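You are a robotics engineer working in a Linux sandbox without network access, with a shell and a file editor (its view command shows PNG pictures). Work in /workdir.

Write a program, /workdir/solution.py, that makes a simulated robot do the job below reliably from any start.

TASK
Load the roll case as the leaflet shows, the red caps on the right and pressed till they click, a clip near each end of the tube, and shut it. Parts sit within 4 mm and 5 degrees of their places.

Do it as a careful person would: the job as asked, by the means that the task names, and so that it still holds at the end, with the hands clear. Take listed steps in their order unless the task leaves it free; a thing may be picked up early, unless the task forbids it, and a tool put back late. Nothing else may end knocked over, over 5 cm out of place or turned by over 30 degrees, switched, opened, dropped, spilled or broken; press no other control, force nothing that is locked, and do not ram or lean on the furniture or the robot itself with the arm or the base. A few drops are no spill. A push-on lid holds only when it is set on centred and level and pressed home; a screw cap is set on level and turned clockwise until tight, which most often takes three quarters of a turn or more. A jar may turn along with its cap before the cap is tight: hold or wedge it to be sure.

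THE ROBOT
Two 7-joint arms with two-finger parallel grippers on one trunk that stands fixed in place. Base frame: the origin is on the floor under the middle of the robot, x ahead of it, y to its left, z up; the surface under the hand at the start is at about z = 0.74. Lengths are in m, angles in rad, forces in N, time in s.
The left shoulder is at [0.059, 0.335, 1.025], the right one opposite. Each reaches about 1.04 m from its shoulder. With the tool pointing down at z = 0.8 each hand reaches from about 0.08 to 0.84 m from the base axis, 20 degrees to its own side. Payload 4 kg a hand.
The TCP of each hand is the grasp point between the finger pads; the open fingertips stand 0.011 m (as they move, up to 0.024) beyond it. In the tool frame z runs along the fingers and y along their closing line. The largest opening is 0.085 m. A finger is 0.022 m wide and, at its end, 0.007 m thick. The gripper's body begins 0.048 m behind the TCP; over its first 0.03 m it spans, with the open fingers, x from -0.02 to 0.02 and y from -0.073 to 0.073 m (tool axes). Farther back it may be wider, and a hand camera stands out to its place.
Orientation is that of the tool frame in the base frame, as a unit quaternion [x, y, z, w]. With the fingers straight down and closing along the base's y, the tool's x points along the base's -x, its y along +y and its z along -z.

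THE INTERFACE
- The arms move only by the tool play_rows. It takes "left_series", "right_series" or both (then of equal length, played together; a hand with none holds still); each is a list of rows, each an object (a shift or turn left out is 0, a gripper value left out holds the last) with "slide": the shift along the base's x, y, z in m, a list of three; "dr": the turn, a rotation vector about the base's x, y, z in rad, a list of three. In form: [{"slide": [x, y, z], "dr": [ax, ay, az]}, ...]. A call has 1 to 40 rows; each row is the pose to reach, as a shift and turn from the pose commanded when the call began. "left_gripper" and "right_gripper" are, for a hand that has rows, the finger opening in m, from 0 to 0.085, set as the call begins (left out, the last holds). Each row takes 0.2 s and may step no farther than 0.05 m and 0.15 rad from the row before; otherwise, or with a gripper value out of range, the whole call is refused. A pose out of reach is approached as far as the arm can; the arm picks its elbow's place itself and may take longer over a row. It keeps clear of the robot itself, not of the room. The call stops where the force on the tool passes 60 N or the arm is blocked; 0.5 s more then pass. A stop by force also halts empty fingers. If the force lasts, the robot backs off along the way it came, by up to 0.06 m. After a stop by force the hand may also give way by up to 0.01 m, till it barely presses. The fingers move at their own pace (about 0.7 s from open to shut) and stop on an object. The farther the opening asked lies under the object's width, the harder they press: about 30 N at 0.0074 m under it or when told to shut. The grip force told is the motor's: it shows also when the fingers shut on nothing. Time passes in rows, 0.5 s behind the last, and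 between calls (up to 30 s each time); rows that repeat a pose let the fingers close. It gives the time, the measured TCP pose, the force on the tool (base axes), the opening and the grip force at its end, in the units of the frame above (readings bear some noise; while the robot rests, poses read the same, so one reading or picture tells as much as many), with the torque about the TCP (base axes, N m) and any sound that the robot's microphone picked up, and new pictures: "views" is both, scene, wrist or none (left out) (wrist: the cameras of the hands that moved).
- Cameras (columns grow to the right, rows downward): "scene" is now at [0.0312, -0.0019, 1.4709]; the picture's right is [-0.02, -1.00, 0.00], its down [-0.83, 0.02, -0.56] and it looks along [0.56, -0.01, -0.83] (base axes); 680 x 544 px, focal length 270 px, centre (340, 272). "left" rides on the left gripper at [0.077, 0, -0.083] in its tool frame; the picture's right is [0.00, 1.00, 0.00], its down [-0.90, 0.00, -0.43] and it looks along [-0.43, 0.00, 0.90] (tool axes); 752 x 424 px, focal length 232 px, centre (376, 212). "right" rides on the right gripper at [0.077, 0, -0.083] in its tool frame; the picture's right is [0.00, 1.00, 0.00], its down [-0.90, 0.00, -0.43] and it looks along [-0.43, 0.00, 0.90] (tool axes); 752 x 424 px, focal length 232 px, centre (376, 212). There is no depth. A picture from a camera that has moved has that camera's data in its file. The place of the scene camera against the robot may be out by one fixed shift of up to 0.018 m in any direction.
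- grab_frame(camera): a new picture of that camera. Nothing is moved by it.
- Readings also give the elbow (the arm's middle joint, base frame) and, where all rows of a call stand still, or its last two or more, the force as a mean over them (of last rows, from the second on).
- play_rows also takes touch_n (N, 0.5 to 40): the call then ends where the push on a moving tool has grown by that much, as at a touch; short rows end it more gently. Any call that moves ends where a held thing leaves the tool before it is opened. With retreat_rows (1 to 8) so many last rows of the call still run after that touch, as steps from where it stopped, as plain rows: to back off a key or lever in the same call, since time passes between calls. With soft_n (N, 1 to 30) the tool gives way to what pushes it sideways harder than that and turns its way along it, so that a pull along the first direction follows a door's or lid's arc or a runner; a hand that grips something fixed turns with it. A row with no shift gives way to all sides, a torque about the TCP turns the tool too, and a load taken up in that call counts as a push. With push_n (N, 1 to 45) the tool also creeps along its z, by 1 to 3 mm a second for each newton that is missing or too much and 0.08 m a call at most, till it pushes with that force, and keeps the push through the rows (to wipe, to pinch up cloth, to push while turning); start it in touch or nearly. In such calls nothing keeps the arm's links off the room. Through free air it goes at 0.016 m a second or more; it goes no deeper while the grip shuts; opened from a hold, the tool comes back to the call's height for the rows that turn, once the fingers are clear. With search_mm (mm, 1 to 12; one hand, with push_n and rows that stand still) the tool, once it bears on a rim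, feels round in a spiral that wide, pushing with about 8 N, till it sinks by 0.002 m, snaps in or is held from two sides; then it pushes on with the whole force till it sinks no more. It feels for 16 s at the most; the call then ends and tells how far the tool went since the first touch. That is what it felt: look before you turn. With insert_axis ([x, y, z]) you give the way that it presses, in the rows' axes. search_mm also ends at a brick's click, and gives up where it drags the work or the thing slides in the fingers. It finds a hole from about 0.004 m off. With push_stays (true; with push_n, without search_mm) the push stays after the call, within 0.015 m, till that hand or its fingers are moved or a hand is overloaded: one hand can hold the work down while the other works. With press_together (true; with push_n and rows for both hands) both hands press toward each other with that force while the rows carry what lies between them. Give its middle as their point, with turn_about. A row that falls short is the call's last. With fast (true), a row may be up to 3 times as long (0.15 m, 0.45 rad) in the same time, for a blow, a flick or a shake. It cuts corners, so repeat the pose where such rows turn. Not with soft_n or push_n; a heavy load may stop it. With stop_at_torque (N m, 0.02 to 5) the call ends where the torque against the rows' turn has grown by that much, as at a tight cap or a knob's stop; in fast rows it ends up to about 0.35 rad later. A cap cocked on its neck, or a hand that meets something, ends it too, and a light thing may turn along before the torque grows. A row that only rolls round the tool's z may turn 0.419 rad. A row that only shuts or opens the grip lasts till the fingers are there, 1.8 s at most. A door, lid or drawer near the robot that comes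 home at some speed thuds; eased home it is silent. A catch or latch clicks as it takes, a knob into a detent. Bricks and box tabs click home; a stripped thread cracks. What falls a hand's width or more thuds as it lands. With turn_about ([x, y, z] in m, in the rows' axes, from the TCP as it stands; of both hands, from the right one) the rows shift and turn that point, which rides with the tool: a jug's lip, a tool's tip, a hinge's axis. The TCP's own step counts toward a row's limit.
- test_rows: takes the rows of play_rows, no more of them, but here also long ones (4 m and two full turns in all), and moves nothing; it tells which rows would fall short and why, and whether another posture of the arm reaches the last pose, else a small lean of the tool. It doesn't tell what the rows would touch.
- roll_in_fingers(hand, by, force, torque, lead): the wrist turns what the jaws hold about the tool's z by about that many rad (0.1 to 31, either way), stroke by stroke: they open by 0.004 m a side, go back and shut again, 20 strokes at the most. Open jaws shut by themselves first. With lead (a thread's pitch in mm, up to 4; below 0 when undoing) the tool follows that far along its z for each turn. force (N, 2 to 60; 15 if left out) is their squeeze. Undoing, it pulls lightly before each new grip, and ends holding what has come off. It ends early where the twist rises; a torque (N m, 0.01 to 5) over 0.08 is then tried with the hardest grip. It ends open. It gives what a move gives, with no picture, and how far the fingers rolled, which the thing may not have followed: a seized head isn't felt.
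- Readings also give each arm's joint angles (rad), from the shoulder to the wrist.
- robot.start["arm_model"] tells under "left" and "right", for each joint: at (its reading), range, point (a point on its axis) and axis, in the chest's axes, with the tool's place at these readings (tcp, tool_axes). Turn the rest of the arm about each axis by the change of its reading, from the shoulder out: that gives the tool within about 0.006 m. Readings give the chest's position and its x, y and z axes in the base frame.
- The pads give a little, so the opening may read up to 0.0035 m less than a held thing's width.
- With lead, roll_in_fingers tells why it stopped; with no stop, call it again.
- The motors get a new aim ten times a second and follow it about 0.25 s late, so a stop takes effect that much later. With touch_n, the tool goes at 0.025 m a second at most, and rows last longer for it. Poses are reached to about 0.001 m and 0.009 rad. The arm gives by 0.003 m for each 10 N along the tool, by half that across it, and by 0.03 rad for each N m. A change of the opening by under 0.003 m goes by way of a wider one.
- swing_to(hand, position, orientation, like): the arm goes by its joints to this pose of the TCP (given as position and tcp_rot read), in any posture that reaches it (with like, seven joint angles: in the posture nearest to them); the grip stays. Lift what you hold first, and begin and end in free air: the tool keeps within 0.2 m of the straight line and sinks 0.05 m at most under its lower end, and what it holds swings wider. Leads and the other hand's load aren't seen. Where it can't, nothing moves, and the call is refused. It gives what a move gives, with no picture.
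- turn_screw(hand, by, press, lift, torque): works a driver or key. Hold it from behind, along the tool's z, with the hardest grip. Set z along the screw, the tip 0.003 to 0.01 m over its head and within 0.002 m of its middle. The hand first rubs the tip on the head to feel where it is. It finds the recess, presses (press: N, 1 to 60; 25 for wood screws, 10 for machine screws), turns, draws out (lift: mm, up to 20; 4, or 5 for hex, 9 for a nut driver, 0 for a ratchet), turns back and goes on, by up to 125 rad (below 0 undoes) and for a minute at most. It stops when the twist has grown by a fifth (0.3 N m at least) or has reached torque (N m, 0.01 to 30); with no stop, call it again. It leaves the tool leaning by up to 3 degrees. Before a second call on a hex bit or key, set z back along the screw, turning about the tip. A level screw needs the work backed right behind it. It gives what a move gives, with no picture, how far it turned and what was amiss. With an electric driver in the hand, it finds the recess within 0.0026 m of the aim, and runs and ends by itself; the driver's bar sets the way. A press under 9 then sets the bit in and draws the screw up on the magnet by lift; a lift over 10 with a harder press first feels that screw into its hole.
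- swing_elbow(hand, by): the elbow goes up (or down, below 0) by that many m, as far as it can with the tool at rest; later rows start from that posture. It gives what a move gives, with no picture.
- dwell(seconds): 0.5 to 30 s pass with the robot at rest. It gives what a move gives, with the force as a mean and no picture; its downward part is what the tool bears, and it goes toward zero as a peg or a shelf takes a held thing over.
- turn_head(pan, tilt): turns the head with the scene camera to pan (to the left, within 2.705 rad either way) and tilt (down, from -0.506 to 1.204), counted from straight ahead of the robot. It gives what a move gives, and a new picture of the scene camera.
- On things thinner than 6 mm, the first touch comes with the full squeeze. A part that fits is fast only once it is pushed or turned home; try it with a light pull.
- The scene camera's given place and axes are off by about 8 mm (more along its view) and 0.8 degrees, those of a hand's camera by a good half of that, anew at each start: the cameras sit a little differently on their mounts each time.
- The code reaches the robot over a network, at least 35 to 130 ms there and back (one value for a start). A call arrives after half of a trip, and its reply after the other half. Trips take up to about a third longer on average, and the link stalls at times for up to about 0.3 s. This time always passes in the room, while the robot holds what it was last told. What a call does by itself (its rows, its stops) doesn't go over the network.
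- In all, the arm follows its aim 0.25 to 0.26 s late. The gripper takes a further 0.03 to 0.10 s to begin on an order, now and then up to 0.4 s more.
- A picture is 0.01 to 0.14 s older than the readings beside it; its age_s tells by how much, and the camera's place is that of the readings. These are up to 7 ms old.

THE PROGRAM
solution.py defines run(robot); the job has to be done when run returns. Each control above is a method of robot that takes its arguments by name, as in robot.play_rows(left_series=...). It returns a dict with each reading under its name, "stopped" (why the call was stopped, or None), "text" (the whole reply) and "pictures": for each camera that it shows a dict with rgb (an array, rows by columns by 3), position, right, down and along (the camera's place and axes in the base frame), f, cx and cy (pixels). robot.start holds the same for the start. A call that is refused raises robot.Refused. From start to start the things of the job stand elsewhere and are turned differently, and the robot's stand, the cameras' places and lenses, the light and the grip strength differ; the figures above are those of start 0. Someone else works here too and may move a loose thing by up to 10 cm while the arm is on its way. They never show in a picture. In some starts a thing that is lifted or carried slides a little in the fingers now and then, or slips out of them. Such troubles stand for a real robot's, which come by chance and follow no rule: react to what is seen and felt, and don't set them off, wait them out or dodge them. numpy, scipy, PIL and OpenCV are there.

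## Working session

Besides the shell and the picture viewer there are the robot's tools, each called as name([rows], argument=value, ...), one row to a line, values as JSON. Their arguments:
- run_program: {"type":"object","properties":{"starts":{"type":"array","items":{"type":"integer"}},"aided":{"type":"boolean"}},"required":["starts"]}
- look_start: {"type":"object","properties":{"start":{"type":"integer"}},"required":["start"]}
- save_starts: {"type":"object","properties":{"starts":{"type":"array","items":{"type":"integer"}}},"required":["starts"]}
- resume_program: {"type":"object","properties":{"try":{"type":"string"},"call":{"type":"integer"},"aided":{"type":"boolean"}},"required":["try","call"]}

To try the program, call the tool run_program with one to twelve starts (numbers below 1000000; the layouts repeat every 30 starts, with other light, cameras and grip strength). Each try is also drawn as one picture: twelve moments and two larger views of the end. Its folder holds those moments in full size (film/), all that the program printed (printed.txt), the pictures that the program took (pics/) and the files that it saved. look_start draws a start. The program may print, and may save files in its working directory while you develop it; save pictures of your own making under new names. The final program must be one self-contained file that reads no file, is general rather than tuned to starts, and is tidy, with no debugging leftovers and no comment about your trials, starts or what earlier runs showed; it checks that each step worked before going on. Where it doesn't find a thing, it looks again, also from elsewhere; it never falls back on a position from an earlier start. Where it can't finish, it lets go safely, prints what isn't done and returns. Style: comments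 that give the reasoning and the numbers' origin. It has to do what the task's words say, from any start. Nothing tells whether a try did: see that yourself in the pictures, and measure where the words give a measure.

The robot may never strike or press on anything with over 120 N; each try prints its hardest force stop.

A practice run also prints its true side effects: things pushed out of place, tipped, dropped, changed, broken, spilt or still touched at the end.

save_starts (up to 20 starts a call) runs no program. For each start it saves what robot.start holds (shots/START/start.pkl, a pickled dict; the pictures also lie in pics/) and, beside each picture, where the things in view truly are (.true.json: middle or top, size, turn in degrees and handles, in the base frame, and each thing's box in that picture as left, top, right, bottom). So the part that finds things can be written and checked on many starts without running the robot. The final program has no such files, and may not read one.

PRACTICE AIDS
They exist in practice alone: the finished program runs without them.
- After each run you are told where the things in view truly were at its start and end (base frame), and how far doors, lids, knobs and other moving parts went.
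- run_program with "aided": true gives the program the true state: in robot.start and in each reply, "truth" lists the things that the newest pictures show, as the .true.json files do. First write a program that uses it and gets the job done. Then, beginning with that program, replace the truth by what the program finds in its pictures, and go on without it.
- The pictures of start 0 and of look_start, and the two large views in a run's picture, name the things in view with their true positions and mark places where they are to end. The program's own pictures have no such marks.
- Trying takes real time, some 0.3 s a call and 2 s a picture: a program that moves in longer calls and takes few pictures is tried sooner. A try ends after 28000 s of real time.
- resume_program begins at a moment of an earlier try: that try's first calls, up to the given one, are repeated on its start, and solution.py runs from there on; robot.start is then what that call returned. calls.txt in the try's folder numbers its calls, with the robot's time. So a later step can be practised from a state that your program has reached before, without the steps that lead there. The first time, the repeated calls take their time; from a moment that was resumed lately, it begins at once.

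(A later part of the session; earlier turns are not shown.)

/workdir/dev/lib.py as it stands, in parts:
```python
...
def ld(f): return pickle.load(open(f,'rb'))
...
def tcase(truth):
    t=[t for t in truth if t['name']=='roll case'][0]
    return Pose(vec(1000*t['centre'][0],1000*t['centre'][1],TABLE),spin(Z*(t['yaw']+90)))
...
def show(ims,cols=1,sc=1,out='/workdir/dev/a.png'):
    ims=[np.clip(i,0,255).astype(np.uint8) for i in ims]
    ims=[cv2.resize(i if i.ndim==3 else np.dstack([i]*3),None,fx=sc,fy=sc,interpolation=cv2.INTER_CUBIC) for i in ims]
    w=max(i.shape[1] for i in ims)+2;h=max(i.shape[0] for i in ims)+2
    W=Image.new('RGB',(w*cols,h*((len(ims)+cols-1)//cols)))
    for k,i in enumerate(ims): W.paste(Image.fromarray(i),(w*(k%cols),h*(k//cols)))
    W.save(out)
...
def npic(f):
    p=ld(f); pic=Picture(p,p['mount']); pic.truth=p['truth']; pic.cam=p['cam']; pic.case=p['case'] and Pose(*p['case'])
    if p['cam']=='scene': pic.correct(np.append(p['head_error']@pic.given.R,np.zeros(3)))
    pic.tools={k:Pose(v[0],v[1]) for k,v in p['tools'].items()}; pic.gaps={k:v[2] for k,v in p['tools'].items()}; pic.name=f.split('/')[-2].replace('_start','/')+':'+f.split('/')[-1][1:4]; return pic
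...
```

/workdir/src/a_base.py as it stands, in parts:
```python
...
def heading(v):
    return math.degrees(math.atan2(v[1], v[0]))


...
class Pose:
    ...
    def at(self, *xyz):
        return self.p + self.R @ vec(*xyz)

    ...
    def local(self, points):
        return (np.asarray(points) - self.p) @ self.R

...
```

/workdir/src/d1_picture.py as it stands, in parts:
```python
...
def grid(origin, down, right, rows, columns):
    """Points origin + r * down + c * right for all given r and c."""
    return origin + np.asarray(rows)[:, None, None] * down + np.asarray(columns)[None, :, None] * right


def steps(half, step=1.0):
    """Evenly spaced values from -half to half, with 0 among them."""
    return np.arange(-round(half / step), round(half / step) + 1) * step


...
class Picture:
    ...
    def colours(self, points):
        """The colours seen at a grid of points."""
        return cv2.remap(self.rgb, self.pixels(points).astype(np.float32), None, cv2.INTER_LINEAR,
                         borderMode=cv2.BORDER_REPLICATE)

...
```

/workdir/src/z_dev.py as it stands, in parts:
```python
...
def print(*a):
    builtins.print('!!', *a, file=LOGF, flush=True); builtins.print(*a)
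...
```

run_program(starts=[81,86,89,91,92,93,94,95,96,97,98,99], aided=true)

```text
start 81: the program ran to its end; ended at 1481 s after 1202 calls; force stops 0; side effects: none; picture: runs/037_start81/film.png
truly, at the start (base frame, m): roll case middle [0.521, 0.054, 0.774], turned -86.0 degrees; clear film roll middle [0.418, 0.396, 0.762], turned -92.0 degrees; aluminium foil roll middle [0.416, 0.326, 0.762], turned -92.0 degrees; parchment roll middle [0.42, 0.466, 0.763], turned -92.0 degrees; roll spindle middle [0.45, -0.169, 0.764], turned -90.0 degrees; roll spindle middle [0.45, -0.217, 0.764], turned -90.0 degrees; roll spindle middle [0.45, -0.265, 0.764], turned -90.0 degrees; guide tube middle [0.45, -0.313, 0.764], turned -90.0 degrees; guide clip middle [0.266, 0.222, 0.755], turned -3.0 degrees; guide clip middle [0.244, 0.039, 0.755], turned -42.0 degrees; spindle cap middle [0.305, 0.08, 0.754], turned 90.0 degrees; spindle cap middle [0.305, 0.032, 0.754], turned 90.0 degrees; spindle cap middle [0.273, -0.076, 0.75], turned -64.0 degrees; spindle tray middle [0.45, -0.24, 0.752], turned -90.0 degrees; roll case lid middle [0.679, 0.065, 0.917], turned to 112.0 degrees (shut 0.0, open 112.0); fittings tray middle [0.305, 0.08, 0.745], turned -90.0 degrees
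truly, at the end (base frame, m): roll case middle [0.522, 0.055, 0.774], turned -87.0 degrees; clear film roll middle [0.486, 0.053, 0.777], turned 3.0 degrees; aluminium foil roll middle [0.543, 0.056, 0.777], turned 4.0 degrees; parchment roll middle [0.601, 0.06, 0.777], turned 3.0 degrees; roll spindle middle [0.601, 0.06, 0.784], turned -177.0 degrees; roll spindle middle [0.543, 0.057, 0.784], turned -177.0 degrees; roll spindle middle [0.485, 0.053, 0.784], turned -177.0 degrees; guide tube middle [0.433, 0.049, 0.792], turned -177.0 degrees; guide clip middle [0.439, -0.064, 0.791], turned -177.0 degrees; guide clip middle [0.426, 0.161, 0.791], turned 3.0 degrees; spindle cap middle [0.496, -0.119, 0.784], turned 3.0 degrees; spindle cap middle [0.554, -0.116, 0.784], turned -177.0 degrees; spindle cap middle [0.611, -0.112, 0.784], turned 3.0 degrees; red tea towel middle [0.358, -0.652, 0.758]; blue dish cloth middle [0.59, -0.648, 0.759]; roll tray middle [0.418, 0.396, 0.745], turned -92.0 degrees
truly, parts that move: roll case lid turns from 0 (shut) to 112 (open) degrees: 112 at the start, -0 to 112 on the way, -0 at the end

start 86: the program ran to its end; ended at 1542 s after 1247 calls; force stops 0; side effects: none; picture: runs/037_start86/film.png
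truly, at the start (base frame, m): roll case middle [0.572, 0.015, 0.774], turned -81.0 degrees; clear film roll middle [0.529, 0.342, 0.762], turned -86.0 degrees; aluminium foil roll middle [0.534, 0.272, 0.762], turned -86.0 degrees; parchment roll middle [0.524, 0.412, 0.763], turned -86.0 degrees; roll spindle middle [0.481, -0.214, 0.764], turned -90.0 degrees; roll spindle middle [0.481, -0.262, 0.764], turned -90.0 degrees; roll spindle middle [0.481, -0.31, 0.764], turned -90.0 degrees; guide tube middle [0.48, -0.358, 0.764], turned -90.0 degrees; guide clip middle [0.307, 0.2, 0.755], turned 79.0 degrees; guide clip middle [0.355, 0.08, 0.759], turned -90.0 degrees; spindle cap middle [0.365, 0.028, 0.754], turned 71.0 degrees; spindle cap middle [0.355, -0.018, 0.754], turned 90.0 degrees; spindle cap middle [0.397, -0.148, 0.75], turned 92.0 degrees; roll tray middle [0.529, 0.342, 0.745], turned -86.0 degrees; spindle tray middle [0.481, -0.286, 0.752], turned -90.0 degrees; roll case lid middle [0.728, 0.039, 0.917], turned to 112.0 degrees (shut 0.0, open 112.0)
truly, at the end (base frame, m): roll case middle [0.572, 0.014, 0.774], turned -81.0 degrees; clear film roll middle [0.534, 0.01, 0.777], turned 8.0 degrees; aluminium foil roll middle [0.593, 0.017, 0.776], turned 9.0 degrees; parchment roll middle [0.649, 0.025, 0.776], turned 9.0 degrees; roll spindle middle [0.649, 0.027, 0.784], turned -171.0 degrees; roll spindle middle [0.593, 0.016, 0.784], turned -171.0 degrees; roll spindle middle [0.535, 0.01, 0.784], turned -171.0 degrees; guide tube middle [0.483, 0.002, 0.792], turned -171.0 degrees; guide clip middle [0.5, -0.11, 0.791], turned 9.0 degrees; guide clip middle [0.466, 0.113, 0.791], turned 9.0 degrees; spindle cap middle [0.561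, -0.161, 0.784], turned 9.0 degrees; spindle cap middle [0.619, -0.155, 0.784], turned -171.0 degrees; spindle cap middle [0.675, -0.144, 0.784], turned -171.0 degrees; red tea towel middle [0.408, -0.702, 0.758]; blue dish cloth middle [0.64, -0.697, 0.759]; roll tray middle [0.529, 0.342, 0.745], turned -86.0 degrees
truly, parts that move: roll case lid turns from 0 (shut) to 112 (open) degrees: 112 at the start, -0 to 112 on the way, -0 at the end

start 89: the program ran to its end; ended at 1455 s after 1135 calls; force stops 0; side effects: none; picture: runs/037_start89/film.png
truly, at the start (base frame, m): roll case middle [0.488, -0.003, 0.774], turned -89.0 degrees; clear film roll middle [0.461, 0.305, 0.762], turned -93.0 degrees; aluminium foil roll middle [0.457, 0.235, 0.762], turned -93.0 degrees; parchment roll middle [0.464, 0.375, 0.763], turned -93.0 degrees; roll spindle middle [0.449, -0.243, 0.764], turned -82.0 degrees; roll spindle middle [0.456, -0.291, 0.764], turned -82.0 degrees; roll spindle middle [0.463, -0.338, 0.764], turned -82.0 degrees; guide tube middle [0.47, -0.385, 0.764], turned -82.0 degrees; guide clip middle [0.295, 0.158, 0.755], turned 7.0 degrees; guide clip middle [0.298, 0.022, 0.759], turned -91.0 degrees; spindle cap middle [0.297, -0.028, 0.754], turned 89.0 degrees; spindle cap middle [0.296, -0.076, 0.754], turned 89.0 degrees; spindle cap middle [0.295, -0.124, 0.754], turned 89.0 degrees; spindle tray middle [0.459, -0.314, 0.752], turned -82.0 degrees; roll case lid middle [0.647, -0.001, 0.917], turned to 112.0 degrees (shut 0.0, open 112.0); roll tray middle [0.461, 0.305, 0.745], turned -93.0 degrees
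truly, at the end (base frame, m): roll case middle [0.488, -0.003, 0.774], turned -89.0 degrees; clear film roll middle [0.452, -0.002, 0.777], turned 1.0 degrees; aluminium foil roll middle [0.511, -0.001, 0.777], turned 0.0 degrees; parchment roll middle [0.567, -0.002, 0.777], turned 0.0 degrees; roll spindle middle [0.568, -0.001, 0.784], turned -179.0 degrees; roll spindle middle [0.51, -0.001, 0.784], turned -179.0 degrees; roll spindle middle [0.452, -0.002, 0.784], turned -179.0 degrees; guide tube middle [0.399, -0.004, 0.792], turned -179.0 degrees; guide clip middle [0.401, -0.116, 0.791], turned -179.0 degrees; guide clip middle [0.398, 0.11, 0.791], turned 1.0 degrees; spindle cap middle [0.454, -0.175, 0.784], turned 1.0 degrees; spindle cap middle [0.512, -0.174, 0.784], turned 0.0 degrees; spindle cap middle [0.57, -0.174, 0.784], turned -179.0 degrees; red tea towel middle [0.358, -0.752, 0.758]; blue dish cloth middle [0.59, -0.747, 0.759]; spindle tray middle [0.459, -0.314, 0.752], turned -82.0 degrees
truly, parts that move: roll case lid turns from 0 (shut) to 112 (open) degrees: 112 at the start, -0 to 112 on the way, -0 at the end

start 91: the program ran to its end; ended at 1508 s after 1202 calls; force stops 0; side effects: none; picture: runs/037_start91/film.png
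truly, at the start (base frame, m): roll case middle [0.57, -0.062, 0.774], turned -103.0 degrees; clear film roll middle [0.462, 0.254, 0.762], turned -89.0 degrees; aluminium foil roll middle [0.463, 0.184, 0.762], turned -89.0 degrees; parchment roll middle [0.461, 0.324, 0.763], turned -89.0 degrees; roll spindle middle [0.53, -0.317, 0.764], turned -83.0 degrees; roll spindle middle [0.537, -0.365, 0.764], turned -83.0 degrees; roll spindle middle [0.543, -0.413, 0.764], turned -83.0 degrees; guide tube middle [0.549, -0.46, 0.764], turned -83.0 degrees; guide clip middle [0.312, 0.098, 0.755], turned 152.0 degrees; guide clip middle [0.34, 0.011, 0.759], turned 59.0 degrees; spindle cap middle [0.356, -0.072, 0.754], turned 88.0 degrees; spindle cap middle [0.355, -0.12, 0.754], turned 88.0 degrees; spindle cap middle [0.383, -0.227, 0.75], turned -70.0 degrees; roll case lid middle [0.724, -0.097, 0.917], turned to 112.0 degrees (shut 0.0, open 112.0); roll tray middle [0.462, 0.254, 0.745], turned -89.0 degrees; fittings tray middle [0.356, -0.072, 0.745], turned -92.0 degrees
truly, at the end (base frame, m): roll case middle [0.57, -0.063, 0.774], turned -103.0 degrees; clear film roll middle [0.533, -0.053, 0.777], turned -13.0 degrees; aluminium foil roll middle [0.589, -0.067, 0.777], turned -13.0 degrees; parchment roll middle [0.645, -0.082, 0.777], turned -13.0 degrees; roll spindle middle [0.647, -0.08, 0.784], turned 167.0 degrees; roll spindle middle [0.59, -0.067, 0.784], turned 167.0 degrees; roll spindle middle [0.534, -0.054, 0.784], turned 167.0 degrees; guide tube middle [0.483, -0.042, 0.792], turned 167.0 degrees; guide clip middle [0.458, -0.153, 0.791], turned -13.0 degrees; guide clip middle [0.508, 0.068, 0.791], turned 167.0 degrees; spindle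 cap middle [0.494, -0.222, 0.784], turned -13.0 degrees; spindle cap middle [0.55, -0.235, 0.784], turned -13.0 degrees; spindle cap middle [0.607, -0.249, 0.784], turned -13.0 degrees; red tea towel middle [0.408, -0.802, 0.758]; spindle tray middle [0.539, -0.385, 0.752], turned -83.0 degrees; blue dish cloth middle [0.64, -0.797, 0.759]
truly, parts that move: roll case lid turns from 0 (shut) to 112 (open) degrees: 112 at the start, -0 to 112 on the way, -0 at the end
the spindle cap has been moved

start 92: the program ran to its end; ended at 1623 s after 1235 calls; force stops 0; side effects: none; picture: runs/037_start92/film.png
truly, at the start (base frame, m): roll case middle [0.443, 0.05, 0.774], turned -92.0 degrees; clear film roll middle [0.417, 0.353, 0.762], turned -91.0 degrees; aluminium foil roll middle [0.416, 0.283, 0.762], turned -91.0 degrees; parchment roll middle [0.418, 0.423, 0.763], turned -91.0 degrees; roll spindle middle [0.443, -0.208, 0.764], turned -86.0 degrees; roll spindle middle [0.446, -0.256, 0.764], turned -86.0 degrees; roll spindle middle [0.449, -0.304, 0.764], turned -86.0 degrees; guide tube middle [0.452, -0.352, 0.764], turned -86.0 degrees; guide clip middle [0.255, 0.126, 0.759], turned -90.0 degrees; guide clip middle [0.255, 0.08, 0.759], turned -90.0 degrees; spindle cap middle [0.274, 0.033, 0.754], turned 47.0 degrees; spindle cap middle [0.238, -0.057, 0.754], turned -148.0 degrees; spindle cap middle [0.217, -0.144, 0.75], turned -145.0 degrees; roll tray middle [0.417, 0.353, 0.745], turned -91.0 degrees; roll case lid middle [0.602, 0.045, 0.917], turned to 112.0 degrees (shut 0.0, open 112.0); spindle tray middle [0.448, -0.28, 0.752], turned -86.0 degrees
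truly, at the end (base frame, m): roll case middle [0.443, 0.05, 0.774], turned -92.0 degrees; clear film roll middle [0.407, 0.053, 0.776], turned -2.0 degrees; aluminium foil roll middle [0.465, 0.049, 0.776], turned -2.0 degrees; parchment roll middle [0.524, 0.047, 0.777], turned -2.0 degrees; roll spindle middle [0.523, 0.048, 0.784], turned 178.0 degrees; roll spindle middle [0.465, 0.05, 0.784], turned 178.0 degrees; roll spindle middle [0.407, 0.052, 0.784], turned 178.0 degrees; guide tube middle [0.354, 0.053, 0.792], turned 178.0 degrees; guide clip middle [0.35, -0.059, 0.791], turned -2.0 degrees; guide clip middle [0.358, 0.166, 0.791], turned 178.0 degrees; spindle cap middle [0.401, -0.121, 0.784], turned -2.0 degrees; spindle cap middle [0.459, -0.123, 0.784], turned 178.0 degrees; spindle cap middle [0.517, -0.125, 0.784], turned 178.0 degrees; red tea towel middle [0.308, -0.702, 0.758]; blue dish cloth middle [0.54, -0.697, 0.759]; roll tray middle [0.417, 0.353, 0.745], turned -91.0 degrees
truly, parts that move: roll case lid turns from 0 (shut) to 112 (open) degrees: 112 at the start, -0 to 112 on the way, -0 at the end

start 93: the program ran to its end; ended at 1463 s after 1146 calls; force stops 0; side effects: none; picture: runs/037_start93/film.png
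truly, at the start (base frame, m): roll case middle [0.577, -0.114, 0.774], turned -79.0 degrees; clear film roll middle [0.491, 0.2, 0.762], turned -90.0 degrees; aluminium foil roll middle [0.492, 0.13, 0.762], turned -90.0 degrees; parchment roll middle [0.49, 0.27, 0.763], turned -90.0 degrees; roll spindle middle [0.545, -0.37, 0.764], turned -96.0 degrees; roll spindle middle [0.54, -0.417, 0.764], turned -96.0 degrees; roll spindle middle [0.535, -0.465, 0.764], turned -96.0 degrees; guide tube middle [0.53, -0.513, 0.764], turned -96.0 degrees; guide clip middle [0.304, 0.012, 0.755], turned 101.0 degrees; guide clip middle [0.368, -0.062, 0.759], turned -90.0 degrees; spindle cap middle [0.368, -0.112, 0.754], turned 90.0 degrees; spindle cap middle [0.356, -0.201, 0.754], turned 96.0 degrees; spindle cap middle [0.322, -0.28, 0.75], turned -88.0 degrees; roll case lid middle [0.733, -0.084, 0.917], turned to 112.0 degrees (shut 0.0, open 112.0); roll tray middle [0.491, 0.2, 0.745], turned -90.0 degrees; spindle tray middle [0.538, -0.441, 0.752], turned -96.0 degrees
truly, at the end (base frame, m): roll case middle [0.577, -0.114, 0.774], turned -79.0 degrees; clear film roll middle [0.54, -0.12, 0.776], turned 11.0 degrees; aluminium foil roll middle [0.598, -0.11, 0.777], turned 11.0 degrees; parchment roll middle [0.656, -0.097, 0.777], turned 11.0 degrees; roll spindle middle [0.655, -0.098, 0.784], turned -169.0 degrees; roll spindle middle [0.598, -0.109, 0.784], turned -169.0 degrees; roll spindle middle [0.54, -0.12, 0.784], turned -169.0 degrees; guide tube middle [0.49, -0.132, 0.792], turned -169.0 degrees; guide clip middle [0.51, -0.242, 0.791], turned 11.0 degrees; guide clip middle [0.469, -0.021, 0.791], turned 11.0 degrees; spindle cap middle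 [0.573, -0.29, 0.784], turned 11.0 degrees; spindle cap middle [0.63, -0.279, 0.784], turned -169.0 degrees; spindle cap middle [0.688, -0.268, 0.784], turned 11.0 degrees; spindle tray middle [0.537, -0.437, 0.752], turned -97.0 degrees; red tea towel middle [0.408, -0.852, 0.758]
truly, parts that move: roll case lid turns from 0 (shut) to 112 (open) degrees: 112 at the start, -0 to 112 on the way, -0 at the end

start 94: the program ran to its end; ended at 1513 s after 1161 calls; force stops 0; side effects: none; picture: runs/037_start94/film.png
truly, at the start (base frame, m): roll case middle [0.515, -0.098, 0.774], turned -93.0 degrees; clear film roll middle [0.445, 0.24, 0.762], turned -86.0 degrees; aluminium foil roll middle [0.45, 0.171, 0.762], turned -86.0 degrees; parchment roll middle [0.44, 0.31, 0.763], turned -86.0 degrees; roll spindle middle [0.45, -0.318, 0.764], turned -90.0 degrees; roll spindle middle [0.45, -0.366, 0.764], turned -90.0 degrees; roll spindle middle [0.45, -0.414, 0.764], turned -90.0 degrees; guide tube middle [0.45, -0.462, 0.764], turned -90.0 degrees; guide clip middle [0.267, 0.09, 0.755], turned -179.0 degrees; guide clip middle [0.323, -0.041, 0.759], turned 108.0 degrees; spindle cap middle [0.321, -0.085, 0.754], turned 128.0 degrees; spindle cap middle [0.29, -0.156, 0.754], turned 18.0 degrees; spindle cap middle [0.29, -0.232, 0.75], turned 79.0 degrees; roll case lid middle [0.673, -0.105, 0.917], turned to 112.0 degrees (shut 0.0, open 112.0); spindle tray middle [0.45, -0.39, 0.752], turned -90.0 degrees; roll tray middle [0.445, 0.24, 0.745], turned -86.0 degrees
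truly, at the end (base frame, m): roll case middle [0.516, -0.098, 0.774], turned -93.0 degrees; clear film roll middle [0.479, -0.095, 0.776], turned -3.0 degrees; aluminium foil roll middle [0.537, -0.098, 0.776], turned -3.0 degrees; parchment roll middle [0.594, -0.101, 0.777], turned -3.0 degrees; roll spindle middle [0.595, -0.101, 0.784], turned 177.0 degrees; roll spindle middle [0.537, -0.098, 0.784], turned 177.0 degrees; roll spindle middle [0.478, -0.095, 0.784], turned 177.0 degrees; guide tube middle [0.427, -0.094, 0.792], turned 177.0 degrees; guide clip middle [0.421, -0.207, 0.791], turned -3.0 degrees; guide clip middle [0.433, 0.018, 0.791], turned 177.0 degrees; spindle cap middle [0.469, -0.268, 0.784], turned 177.0 degrees; spindle cap middle [0.527, -0.271, 0.784], turned -3.0 degrees; spindle cap middle [0.585, -0.274, 0.784], turned -3.0 degrees; red tea towel middle [0.358, -0.802, 0.758]; spindle tray middle [0.45, -0.388, 0.752], turned -90.0 degrees; blue dish cloth middle [0.59, -0.797, 0.759]
truly, parts that move: roll case lid turns from 0 (shut) to 112 (open) degrees: 112 at the start, -0 to 112 on the way, -0 at the end

start 95: the program ran to its end; ended at 1412 s after 1172 calls; force stops 0; side effects: none; picture: runs/037_start95/film.png
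truly, at the start (base frame, m): roll case middle [0.508, -0.021, 0.774], turned -105.0 degrees; clear film roll middle [0.439, 0.298, 0.762], turned -93.0 degrees; aluminium foil roll middle [0.435, 0.228, 0.762], turned -93.0 degrees; parchment roll middle [0.443, 0.368, 0.763], turned -93.0 degrees; roll spindle middle [0.455, -0.268, 0.764], turned -89.0 degrees; roll spindle middle [0.456, -0.316, 0.764], turned -89.0 degrees; roll spindle middle [0.456, -0.364, 0.764], turned -89.0 degrees; guide tube middle [0.457, -0.412, 0.764], turned -89.0 degrees; guide clip middle [0.306, 0.113, 0.759], turned -90.0 degrees; guide clip middle [0.306, 0.067, 0.759], turned -90.0 degrees; spindle cap middle [0.306, 0.017, 0.754], turned 90.0 degrees; spindle cap middle [0.328, -0.059, 0.754], turned -171.0 degrees; spindle cap middle [0.322, -0.168, 0.75], turned 16.0 degrees; roll case lid middle [0.661, -0.063, 0.917], turned to 112.0 degrees (shut 0.0, open 112.0); roll tray middle [0.439, 0.298, 0.745], turned -93.0 degrees; spindle tray middle [0.456, -0.339, 0.752], turned -89.0 degrees
truly, at the end (base frame, m): roll case middle [0.508, -0.021, 0.774], turned -105.0 degrees; clear film roll middle [0.471, -0.011, 0.777], turned -15.0 degrees; aluminium foil roll middle [0.527, -0.026, 0.777], turned -15.0 degrees; parchment roll middle [0.585, -0.04, 0.776], turned -15.0 degrees; roll spindle middle [0.584, -0.041, 0.784], turned 165.0 degrees; roll spindle middle [0.529, -0.026, 0.784], turned 165.0 degrees; roll spindle middle [0.472, -0.01, 0.784], turned 165.0 degrees; guide tube middle [0.423, 0.003, 0.792], turned 165.0 degrees; guide clip middle [0.393, -0.107, 0.791], turned 165.0 degrees; guide clip middle [0.452, 0.11, 0.791], turned -15.0 degrees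; spindle cap middle [0.426, -0.177, 0.784], turned -15.0 degrees; spindle cap middle [0.483, -0.192, 0.784], turned 165.0 degrees; spindle cap middle [0.539, -0.208, 0.784], turned -15.0 degrees; red tea towel middle [0.358, -0.752, 0.758]; blue dish cloth middle [0.59, -0.747, 0.759]; spindle tray middle [0.456, -0.34, 0.752], turned -89.0 degrees
truly, parts that move: roll case lid turns from 0 (shut) to 112 (open) degrees: 112 at the start, -0 to 112 on the way, -0 at the end
the fingers met something above the spindle cap

start 96: the program ran to its end; ended at 1767 s after 1385 calls; force stops 0; side effects: none; picture: runs/037_start96/film.png
truly, at the start (base frame, m): roll case middle [0.534, -0.045, 0.774], turned -94.0 degrees; clear film roll middle [0.5, 0.25, 0.762], turned -90.0 degrees; aluminium foil roll middle [0.5, 0.18, 0.762], turned -90.0 degrees; parchment roll middle [0.5, 0.32, 0.763], turned -90.0 degrees; roll spindle middle [0.523, -0.319, 0.764], turned -101.0 degrees; roll spindle middle [0.513, -0.366, 0.764], turned -101.0 degrees; roll spindle middle [0.504, -0.414, 0.764], turned -101.0 degrees; guide tube middle [0.495, -0.461, 0.764], turned -101.0 degrees; guide clip middle [0.344, 0.106, 0.755], turned 6.0 degrees; guide clip middle [0.344, -0.028, 0.759], turned -86.0 degrees; spindle cap middle [0.347, -0.078, 0.754], turned 94.0 degrees; spindle cap middle [0.35, -0.126, 0.754], turned 94.0 degrees; spindle cap middle [0.334, -0.179, 0.754], turned 168.0 degrees; roll case lid middle [0.692, -0.055, 0.917], turned to 112.0 degrees (shut 0.0, open 112.0); spindle tray middle [0.509, -0.39, 0.752], turned -101.0 degrees; roll tray middle [0.5, 0.25, 0.745], turned -90.0 degrees
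truly, at the end (base frame, m): roll case middle [0.578, -0.105, 0.774], turned -87.0 degrees; clear film roll middle [0.541, -0.107, 0.777], turned 3.0 degrees; aluminium foil roll middle [0.6, -0.103, 0.777], turned 2.0 degrees; parchment roll middle [0.656, -0.1, 0.777], turned 3.0 degrees; roll spindle middle [0.657, -0.102, 0.784], turned -177.0 degrees; roll spindle middle [0.6, -0.103, 0.784], turned -177.0 degrees; roll spindle middle [0.541, -0.106, 0.784], turned -177.0 degrees; guide tube middle [0.489, -0.109, 0.792], turned -177.0 degrees; guide clip middle [0.495, -0.222, 0.791], turned -177.0 degrees; guide clip middle [0.483, 0.005, 0.791], turned 3.0 degrees; spindle cap middle [0.55, -0.278, 0.784], turned -177.0 degrees; spindle cap middle [0.608, -0.276, 0.784], turned -177.0 degrees; spindle cap middle [0.666, -0.275, 0.784], turned -177.0 degrees; red tea towel middle [0.408, -0.802, 0.758]; spindle tray middle [0.509, -0.39, 0.752], turned -101.0 degrees; blue dish cloth middle [0.64, -0.797, 0.759]
truly, parts that move: roll case lid turns from 0 (shut) to 112 (open) degrees: 112 at the start, -0 to 112 on the way, -0 at the end
the case has been moved

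start 97: the program ran to its end; ended at 1449 s after 1141 calls; force stops 0; side effects: none; picture: runs/037_start97/film.png
truly, at the start (base frame, m): roll case middle [0.49, -0.129, 0.774], turned -91.0 degrees; clear film roll middle [0.481, 0.203, 0.762], turned -86.0 degrees; aluminium foil roll middle [0.485, 0.133, 0.762], turned -86.0 degrees; parchment roll middle [0.477, 0.273, 0.763], turned -86.0 degrees; roll spindle middle [0.476, -0.37, 0.764], turned -87.0 degrees; roll spindle middle [0.478, -0.418, 0.764], turned -87.0 degrees; roll spindle middle [0.481, -0.466, 0.764], turned -87.0 degrees; guide tube middle [0.484, -0.513, 0.764], turned -87.0 degrees; guide clip middle [0.282, 0.049, 0.755], turned 111.0 degrees; guide clip middle [0.293, -0.041, 0.759], turned -113.0 degrees; spindle cap middle [0.305, -0.12, 0.754], turned 90.0 degrees; spindle cap middle [0.305, -0.168, 0.754], turned 90.0 degrees; spindle cap middle [0.29, -0.287, 0.75], turned 141.0 degrees; roll case lid middle [0.649, -0.131, 0.917], turned to 112.0 degrees (shut 0.0, open 112.0); spindle tray middle [0.48, -0.441, 0.752], turned -87.0 degrees; roll tray middle [0.481, 0.203, 0.745], turned -86.0 degrees
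truly, at the end (base frame, m): roll case middle [0.49, -0.129, 0.774], turned -91.0 degrees; clear film roll middle [0.452, -0.127, 0.777], turned 0.0 degrees; aluminium foil roll middle [0.511, -0.128, 0.777], turned -1.0 degrees; parchment roll middle [0.57, -0.129, 0.777], turned -1.0 degrees; roll spindle middle [0.569, -0.129, 0.784], turned 180.0 degrees; roll spindle middle [0.512, -0.128, 0.784], turned 179.0 degrees; roll spindle middle [0.453, -0.128, 0.784], turned 180.0 degrees; guide tube middle [0.401, -0.127, 0.792], turned 179.0 degrees; guide clip middle [0.4, -0.241, 0.791], turned -1.0 degrees; guide clip middle [0.402, -0.014, 0.791], turned -1.0 degrees; spindle cap middle [0.452, -0.301, 0.784], turned -1.0 degrees; spindle cap middle [0.51, -0.301, 0.784], turned -7.0 degrees; spindle cap middle [0.568, -0.302, 0.784], turned 180.0 degrees; spindle tray middle [0.48, -0.442, 0.752], turned -87.0 degrees; red tea towel middle [0.358, -0.852, 0.758]; blue dish cloth middle [0.59, -0.847, 0.759]
truly, parts that move: roll case lid turns from 0 (shut) to 112 (open) degrees: 112 at the start, -0 to 112 on the way, -0 at the end

start 98: the program ran to its end; ended at 1418 s after 1119 calls; force stops 0; side effects: none; picture: runs/037_start98/film.png
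truly, at the start (base frame, m): roll case middle [0.631, -0.024, 0.774], turned -102.0 degrees; clear film roll middle [0.533, 0.284, 0.762], turned -90.0 degrees; aluminium foil roll middle [0.533, 0.214, 0.762], turned -90.0 degrees; parchment roll middle [0.534, 0.354, 0.763], turned -90.0 degrees; roll spindle middle [0.569, -0.263, 0.764], turned -91.0 degrees; roll spindle middle [0.568, -0.311, 0.764], turned -91.0 degrees; roll spindle middle [0.567, -0.359, 0.764], turned -91.0 degrees; guide tube middle [0.567, -0.407, 0.764], turned -91.0 degrees; guide clip middle [0.399, 0.127, 0.755], turned -104.0 degrees; guide clip middle [0.414, 0.007, 0.759], turned -92.0 degrees; spindle cap middle [0.412, -0.043, 0.754], turned 88.0 degrees; spindle cap middle [0.41, -0.091, 0.754], turned 88.0 degrees; spindle cap middle [0.347, -0.176, 0.75], turned -135.0 degrees; roll tray middle [0.533, 0.284, 0.745], turned -90.0 degrees; spindle tray middle [0.568, -0.334, 0.752], turned -91.0 degrees; fittings tray middle [0.412, -0.043, 0.745], turned -92.0 degrees
truly, at the end (base frame, m): roll case middle [0.631, -0.024, 0.774], turned -102.0 degrees; clear film roll middle [0.595, -0.018, 0.777], turned -12.0 degrees; aluminium foil roll middle [0.652, -0.027, 0.777], turned -12.0 degrees; parchment roll middle [0.709, -0.04, 0.777], turned -12.0 degrees; roll spindle middle [0.709, -0.04, 0.784], turned 168.0 degrees; roll spindle middle [0.652, -0.028, 0.784], turned 168.0 degrees; roll spindle middle [0.596, -0.016, 0.784], turned 168.0 degrees; guide tube middle [0.544, -0.005, 0.792], turned 168.0 degrees; guide clip middle [0.52, -0.115, 0.791], turned 168.0 degrees; guide clip middle [0.568, 0.105, 0.791], turned -12.0 degrees; spindle cap middle [0.559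, -0.185, 0.784], turned -12.0 degrees; spindle cap middle [0.616, -0.197, 0.784], turned 168.0 degrees; spindle cap middle [0.672, -0.209, 0.784], turned -12.0 degrees; red tea towel middle [0.458, -0.752, 0.758]
truly, parts that move: roll case lid turns from 0 (shut) to 112 (open) degrees: 112 at the start, -0 to 112 on the way, -0 at the end

start 99: the program ran to its end; ended at 1376 s after 1077 calls; force stops 0; side effects: none; picture: runs/037_start99/film.png
truly, at the start (base frame, m): roll case middle [0.499, -0.028, 0.774], turned -86.0 degrees; clear film roll middle [0.45, 0.3, 0.762], turned -90.0 degrees; aluminium foil roll middle [0.45, 0.23, 0.762], turned -90.0 degrees; parchment roll middle [0.45, 0.37, 0.763], turned -90.0 degrees; roll spindle middle [0.462, -0.261, 0.764], turned -91.0 degrees; roll spindle middle [0.46, -0.309, 0.764], turned -91.0 degrees; roll spindle middle [0.459, -0.357, 0.764], turned -91.0 degrees; guide tube middle [0.458, -0.405, 0.764], turned -91.0 degrees; guide clip middle [0.265, 0.124, 0.755], turned -17.0 degrees; guide clip middle [0.302, -0.007, 0.759], turned -87.0 degrees; spindle cap middle [0.305, -0.057, 0.754], turned 93.0 degrees; spindle cap middle [0.307, -0.105, 0.754], turned 93.0 degrees; spindle cap middle [0.31, -0.153, 0.754], turned 93.0 degrees; roll case lid middle [0.657, -0.016, 0.917], turned to 112.0 degrees (shut 0.0, open 112.0); spindle tray middle [0.46, -0.332, 0.752], turned -91.0 degrees; roll tray middle [0.45, 0.3, 0.745], turned -90.0 degrees
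truly, at the end (base frame, m): roll case middle [0.499, -0.028, 0.774], turned -86.0 degrees; clear film roll middle [0.461, -0.029, 0.777], turned 4.0 degrees; aluminium foil roll middle [0.519, -0.025, 0.777], turned 4.0 degrees; parchment roll middle [0.578, -0.021, 0.777], turned 4.0 degrees; roll spindle middle [0.578, -0.022, 0.784], turned -176.0 degrees; roll spindle middle [0.52, -0.026, 0.784], turned -176.0 degrees; roll spindle middle [0.462, -0.03, 0.784], turned -176.0 degrees; guide tube middle [0.41, -0.035, 0.792], turned -176.0 degrees; guide clip middle [0.419, -0.147, 0.791], turned -176.0 degrees; guide clip middle [0.401, 0.078, 0.791], turned 4.0 degrees; spindle cap middle [0.475, -0.203, 0.784], turned -1.0 degrees; spindle cap middle [0.533, -0.198, 0.784], turned -176.0 degrees; spindle cap middle [0.591, -0.195, 0.784], turned -176.0 degrees; red tea towel middle [0.358, -0.752, 0.758]; blue dish cloth middle [0.59, -0.747, 0.759]; spindle tray middle [0.46, -0.332, 0.752], turned -92.0 degrees
truly, parts that move: roll case lid turns from 0 (shut) to 112 (open) degrees: 112 at the start, -0 to 112 on the way, -0 at the end
```

```bash
cd /workdir; python dev/final.py 037; cat dev/final.py; for s in 97 99; do grep -n "STEP press_cap\|STEP fit_tube" runs/037_start$s/log.txt; done
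```

```text
81 rolls [0.7, -0.0, 0.2] spin [0.3, 1.0, 0.7] caps [-172.1, -172.3, -171.6] tube [[-89.4, -0.8, 52.0]] clips [-114.0, 111.4]
86 rolls [-1.6, -1.3, 0.3] spin [0.2, -2.3, 0.4] caps [-172.8, -175.3, -172.5] tube [[-89.7, -0.2, 52.0]] clips [-113.4, 112.1]
89 rolls [-0.3, 1.2, 0.7] spin [0.7, 1.2, 0.7] caps [-172.3, -171.8, -172.3] tube [[-89.6, -0.9, 52.0]] clips [-112.9, 113.1]
91 rolls [-2.4, -0.5, 0.5] spin [-0.3, -0.3, -0.0] caps [-173.0, -173.0, -173.7] tube [[-88.6, -0.1, 52.0]] clips [-113.9, 112.7]
92 rolls [-0.7, -0.5, 1.7] spin [0.7, 0.5, 0.3] caps [-172.5, -172.6, -172.8] tube [[-89.3, -0.0, 52.0]] clips [-112.1, 113.0]
93 rolls [1.5, -0.6, 0.4] spin [0.4, 0.4, 0.7] caps [-172.8, -172.6, -172.5] tube [[-89.2, -2.2, 52.0]] clips [-114.0, 110.8]
94 rolls [1.5, 1.0, 0.5] spin [0.4, 1.0, 1.6] caps [-172.8, -172.2, -171.7] tube [[-88.9, -1.7, 52.0]] clips [-114.8, 110.5]
95 rolls [1.6, -0.1, -0.4] spin [0.8, 0.4, 0.4] caps [-172.4, -171.9, -172.5] tube [[-88.2, 0.5, 52.0]] clips [-113.6, 111.3]
96 rolls [0.7, 0.4, -0.7] spin [0.3, 0.4, -1.4] caps [-171.9, -172.8, -174.6] tube [[-89.5, -0.2, 52.0]] clips [-113.3, 114.0]
97 rolls [0.7, 1.2, 1.6] spin [0.6, 1.2, 0.7] caps [-172.4, -171.8, -172.3] tube [[-89.3, 1.2, 52.0]] clips [-112.8, 114.2]
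98 rolls [1.3, 1.4, -2.4] spin [-0.2, 0.4, 1.3] caps [-173.2, -172.3, -171.7] tube [[-89.4, -1.0, 52.0]] clips [-113.6, 111.6]
99 rolls [1.8, 2.0, 2.2] spin [1.2, 1.0, 0.8] caps [-172.3, -171.5, -172.7] tube [[-89.6, -0.1, 52.0]] clips [-112.4, 113.3]
import sys,glob,ast,re
for d in sorted(glob.glob(f'/workdir/runs/{sys.argv[1]}_start*')):
    A={}
    for l in open(d+'/log.txt'):
        if l.startswith('AT '): k,v=l[3:].split(' [',1); A[k]=ast.literal_eval('['+v)
    g=lambda k,c=1:[p[c] for p in sorted(A.get(k,[]))]
    print(d.split('_start')[1],'rolls',g('parchment roll')+g('aluminium foil roll')+g('clear film roll'),'spin',g('roll spindle'),'caps',g('spindle cap'),'tube',A.get('guide tube'),'clips',sorted(g('guide clip')))
589:STEP press_cap 79.0 # 585
643:STEP press_cap 21.0 # 639
704:STEP press_cap -37.0 # 702
769:STEP fit_tube # 771
589:STEP press_cap 79.0 # 585
644:STEP press_cap 21.0 # 639
697:STEP press_cap -37.0 # 690
752:STEP fit_tube # 743
```

```bash
cd /workdir; python - <<'E'
exec(open('/workdir/dev/lib.py').read())
for r in sorted(glob.glob('/workdir/runs/03[1-7]_*')):
    fs=sorted(glob.glob(r+'/p*_scene_*.pkl'))
    if not fs: continue
    T=ld(fs[-1])['truth']
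    try: c=tcase(T)
    except: continue
    cy=heading(c.R[:,0])
    print(r[-11:],[((t['yaw']-cy+90)%180-90,t['tilt'],c.local(1000*np.array(t['centre'])).round(1).tolist()) for t in T if t['name']=='spindle cap' and (abs((t['yaw']-cy+90)%180-90)>1.5 or abs(t['tilt']-90)>1) and t['centre'][2]>0.775])
E
```

```text
/031_start6 []
031_start68 []
031_start74 []
031_start87 [(-2.0, 90, [-36.4, -172.4, 44.0]), (3.0, 90, [22.3, -172.6, 44.0])]
032_start87 [(-30.0, 90, [-35.6, -173.6, 44.0]), (2.0, 90, [22.3, -172.6, 44.0])]
033_start87 [(-30.0, 90, [-35.6, -173.6, 44.0]), (2.0, 90, [22.3, -172.6, 44.0])]
/034_start6 []
034_start61 []
034_start63 []
034_start64 []
034_start65 []
034_start67 []
034_start88 []
034_start90 []
035_start64 []
035_start69 []
035_start70 []
035_start71 []
035_start72 []
035_start73 []
035_start75 []
035_start76 []
035_start77 []
035_start90 []
036_start70 []
036_start75 []
036_start77 []
036_start78 []
036_start79 []
036_start80 []
036_start81 [(-6.0, 90, [-38.1, -171.8, 44.0])]
036_start82 []
036_start83 []
036_start84 []
036_start85 []
036_start90 []
037_start81 []
037_start86 []
037_start89 []
037_start91 []
037_start92 []
037_start93 []
037_start94 []
037_start95 []
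037_start96 []
037_start97 [(-6.0, 90, [23.0, -171.6, 44.0])]
037_start98 []
037_start99 []
```

```bash
cd /workdir; python - <<'E'
exec(open('/workdir/dev/lib.py').read())
ims=[]
for r in ('037_start97','037_start99','032_start87'):
    fs=sorted(glob.glob(f'/workdir/runs/{r}/p*_right_laid.pkl')); p=npic(fs[-2]); print(r,[(t['yaw'],t['tilt'],t['size']) for t in p.truth if t['name']=='spindle cap'])
    c=p.case; ims.append(p.colours(grid(c.at(21,-172,44),c.R[:,1],-c.R[:,0],steps(30,.25),steps(90,.25))))
show(ims,1,1)
E
```

```text
037_start97 [(-1.0, 90, [0.026, 0.026, 0.02]), (-7.0, 90, [0.026, 0.026, 0.02]), (180.0, 90, [0.026, 0.026, 0.02])]
037_start99 [(-176.0, 90, [0.026, 0.026, 0.02]), (-176.0, 90, [0.026, 0.026, 0.02]), (-176.0, 90, [0.026, 0.026, 0.02])]Traceback (most recent call last):
  File "<stdin>", line 4, in <module>
IndexError: list index out of range
```

View /workdir/dev/a.png

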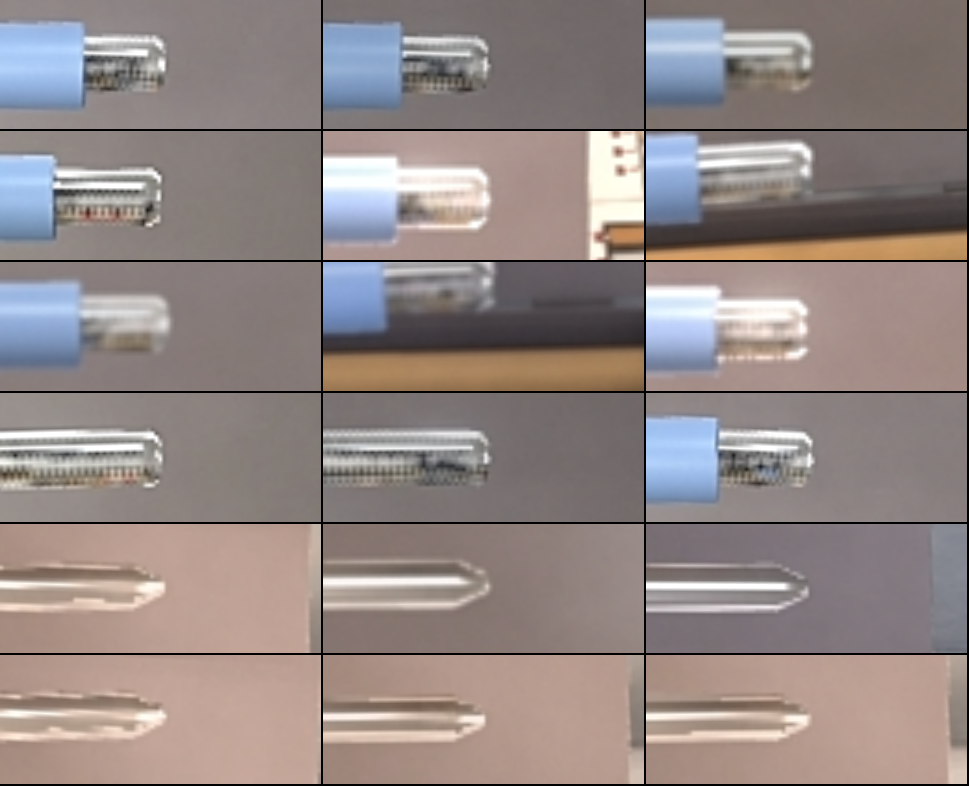

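```bash
cd /workdir; python - <<'E'
exec(open('/workdir/dev/lib.py').read())
ims=[]
for r in ('037_start97','037_start99'):
    fs=sorted(glob.glob(f'/workdir/runs/{r}/p*_right_laid.pkl')); p=npic(fs[-2])
    c=p.case; ims.append(p.colours(grid(c.at(21,-172,44),c.R[:,1],-c.R[:,0],steps(30,.25),steps(90,.25))))
show(ims,1,1)
E
```

```text
(no output)
```

View /workdir/dev/a.png

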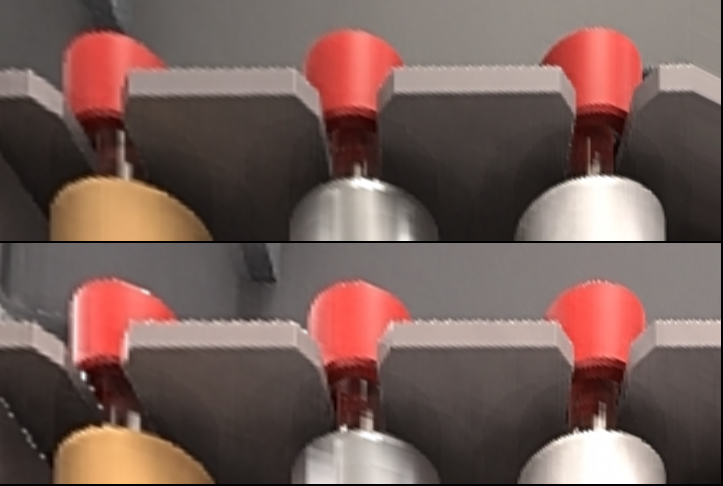

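```bash
cd /workdir; for s in 91 98 99 94 93 86; do echo == $s; grep "SEE laid\|SEE clips\|STEP place_clips\|STEP centre\|STEP shut" runs/037_start$s/log.txt | sed -n '/STEP place_clips/,$p' | cut -c1-110; done
```

```text
== 91
STEP place_clips # 1099
SEE laid guide tube [-88.   -7.9  51.5] err [ 0.5 -7.8 -0.5] 2.9
SEE clips [-104.4  120.9] true [-106.0, 120.6]
STEP centre_rolls # 1111
SEE laid parchment roll [81.6 -3.3 37. ] err [0.6 1.6 0. ] 5.5
SEE laid aluminium foil roll [22.5  2.  37. ] err [0.5 1.1 0. ] 5.3
SEE laid clear film roll [-36.7   1.1  37. ] err [0.6 0.7 0. ] 7.0
SEE laid parchment roll [78.6 -1.2 37. ] err [0.3 1.2 0. ] 5.3
SEE laid aluminium foil roll [22.5  2.1 37. ] err [0.4 1.1 1. ] 5.4
SEE laid clear film roll [-36.8   1.2  37. ] err [0.5 0.7 1. ] 6.7
SEE laid parchment roll [78.4 -1.2 37. ] err [0.1 1.2 0. ] 5.5
SEE laid aluminium foil roll [20.6  0.5 37. ] err [0.2 1.  0. ] 5.5
SEE laid clear film roll [-36.6   1.   37. ] err [0.7 0.6 0. ] 6.6
STEP shut_lid # 1179
== 98
STEP place_clips # 992
SEE laid guide tube [-89.    0.   51.5] err [ 0.3  1.  -0.5] 3.9
SEE clips [-111.9  113.4] true [-113.6, 111.6]
STEP centre_rolls # 1004
SEE laid parchment roll [78.5  1.6 37. ] err [-0.6 -0.7  0. ] 3.9
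SEE laid aluminium foil roll [20.9  2.1 37. ] err [ 0.3 -0.3  1. ] 4.1
SEE laid clear film roll [-36.7  -1.7  37. ] err [0.1 0.7 1. ] 5.7
SEE laid parchment roll [78.4  1.7 37. ] err [-0.6 -0.6  0. ] 3.8
SEE laid aluminium foil roll [20.9  1.3 37. ] err [ 0.1 -0.1  1. ] 4.3
SEE laid clear film roll [-36.7  -1.6  37. ] err [0.1 0.8 1. ] 5.9
SEE laid parchment roll [79.1  0.9 37. ] err [-0.2 -0.4  0. ] 4.2
SEE laid aluminium foil roll [21.   1.3 37. ] err [ 0.2 -0.1  0. ] 4.1
SEE laid clear film roll [-36.7  -1.7  37. ] err [0.1 0.7 1. ] 5.9
SEE laid parchment roll [79.1  0.6 37. ] err [-0.2 -0.7  0. ] 3.7
SEE laid aluminium foil roll [21.1  1.4 37. ] err [ 0.3 -0.   1. ] 4.3
SEE laid clear film roll [-36.4  -1.4  37. ] err [0.4 1.  0. ] 6.0
STEP shut_lid # 1099
== 99
STEP place_clips # 995
SEE laid guide tube [-89.3   0.8  51.5] err [ 0.3  0.8 -0.5] 4.1
SEE clips [-112.4  112.4] true [-113.2, 112.5]
STEP centre_rolls # 1008
SEE laid parchment roll [80.   1.8 37. ] err [ 1.  -0.9  0. ] 5.2
SEE laid aluminium foil roll [20.6  1.5 37. ] err [ 0.8 -0.5  0. ] 5.6
SEE laid clear film roll [-37.4   1.6  37. ] err [-0.1 -0.6  0. ] 6.5
SEE laid parchment roll [79.6  1.1 37. ] err [ 0.7 -0.6  0. ] 4.9
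SEE laid aluminium foil roll [20.4  1.5 37. ] err [ 0.6 -0.5  0. ] 5.5
SEE laid clear film roll [-37.2   1.6  37. ] err [ 0.2 -0.6  0. ] 6.3
STEP shut_lid # 1054
== 94
STEP place_clips # 1092
SEE laid guide tube [-89.9   0.5  51.5] err [ 0.2  0.2 -0.5] 3.2
SEE clips [-112.9  118.4] true [-113.3, 117.0]
SEE laid guide tube [-88.4  -1.   51.5] err [ 0.5  0.7 -0.5] 4.3
SEE clips [-112.9  112.9] true [-113.8, 111.5]
STEP centre_rolls # 1119
SEE laid parchment roll [77.4  0.2 37. ] err [-0.7 -1.3  0. ] 4.0
SEE laid aluminium foil roll [21.1  0.7 37. ] err [ 0.  -0.3  1. ] 5.1
SEE laid clear film roll [-37.7   1.3  37. ] err [-0.7  0.7  1. ] 5.8
STEP shut_lid # 1138
== 93
STEP place_clips # 1036
SEE laid guide tube [-89.8   2.3  51.5] err [ 0.3  4.3 -0.5] 3.8
SEE clips [-118.9  112.4] true [-119.4, 109.6]
SEE laid guide tube [-90.    2.9  51.5] err [ 0.   3.9 -0.5] 4.1
SEE clips [-115.9  112.4] true [-115.9, 110.0]
SEE laid guide tube [-89.3   2.2  51.5] err [-0.1  4.4 -0.5] 3.8
SEE clips [-115.9  110.4] true [-116.2, 108.6]
STEP centre_rolls # 1080
SEE laid parchment roll [79.   1.7 37. ] err [-1.5  0.2  0. ] 4.6
SEE laid aluminium foil roll [21.5  0.2 37. ] err [0.5 0.8 0. ] 5.6
SEE laid clear film roll [-37.9   1.   37. ] err [-0.1  0.6  1. ] 6.4
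SEE laid parchment roll [79.9  1.5 37. ] err [-0.5  0.1  0. ] 4.8
SEE laid aluminium foil roll [21.2  0.3 37. ] err [0.2 0.8 0. ] 5.7
SEE laid clear film roll [-37.9   1.   37. ] err [-0.1  0.6  1. ] 6.6
STEP shut_lid # 1123
== 86
STEP place_clips # 1100
SEE laid guide tube [-89.1   0.9  51.5] err [ 0.7  1.  -0.5] 3.6
SEE clips [-113.4  115.9] true [-114.3, 115.2]
SEE laid guide tube [-89.8   0.6  51.5] err [-0.   0.8 -0.5] 3.9
SEE clips [-113.4  112.4] true [-114.1, 111.5]
STEP centre_rolls # 1129
SEE laid parchment roll [78.9  2.4 37. ] err [-0.5  0.2  0. ] 5.5
SEE laid aluminium foil roll [21.6 -3.3 37. ] err [0.7 1.  0. ] 4.8
SEE laid clear film roll [-37.9   1.8  37. ] err [0.  0.5 0. ] 6.7
SEE laid parchment roll [79.   2.4 37. ] err [-0.4  0.2  0. ] 5.6
SEE laid aluminium foil roll [21.9 -1.  37. ] err [0.6 0.3 0. ] 5.0
SEE laid clear film roll [-38.1   1.8  37. ] err [-0.1  0.5  0. ] 7.0
SEE laid parchment roll [77.7  0.  37. ] err [-0.3  0.6  1. ] 5.5
SEE laid aluminium foil roll [21.6 -0.9 37. ] err [0.3 0.4 1. ] 3.9
SEE laid clear film roll [-38.    1.7  37. ] err [-0.   0.4  0. ] 6.9
SEE laid parchment roll [77.8 -0.7 37. ] err [-0.2 -0.1  1. ] 5.4
SEE laid aluminium foil roll [21.7 -1.  37. ] err [0.4 0.3 1. ] 5.0
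SEE laid clear film roll [-37.5   1.   37. ] err [0.6 0.7 0. ] 6.8
STEP shut_lid # 1226
```

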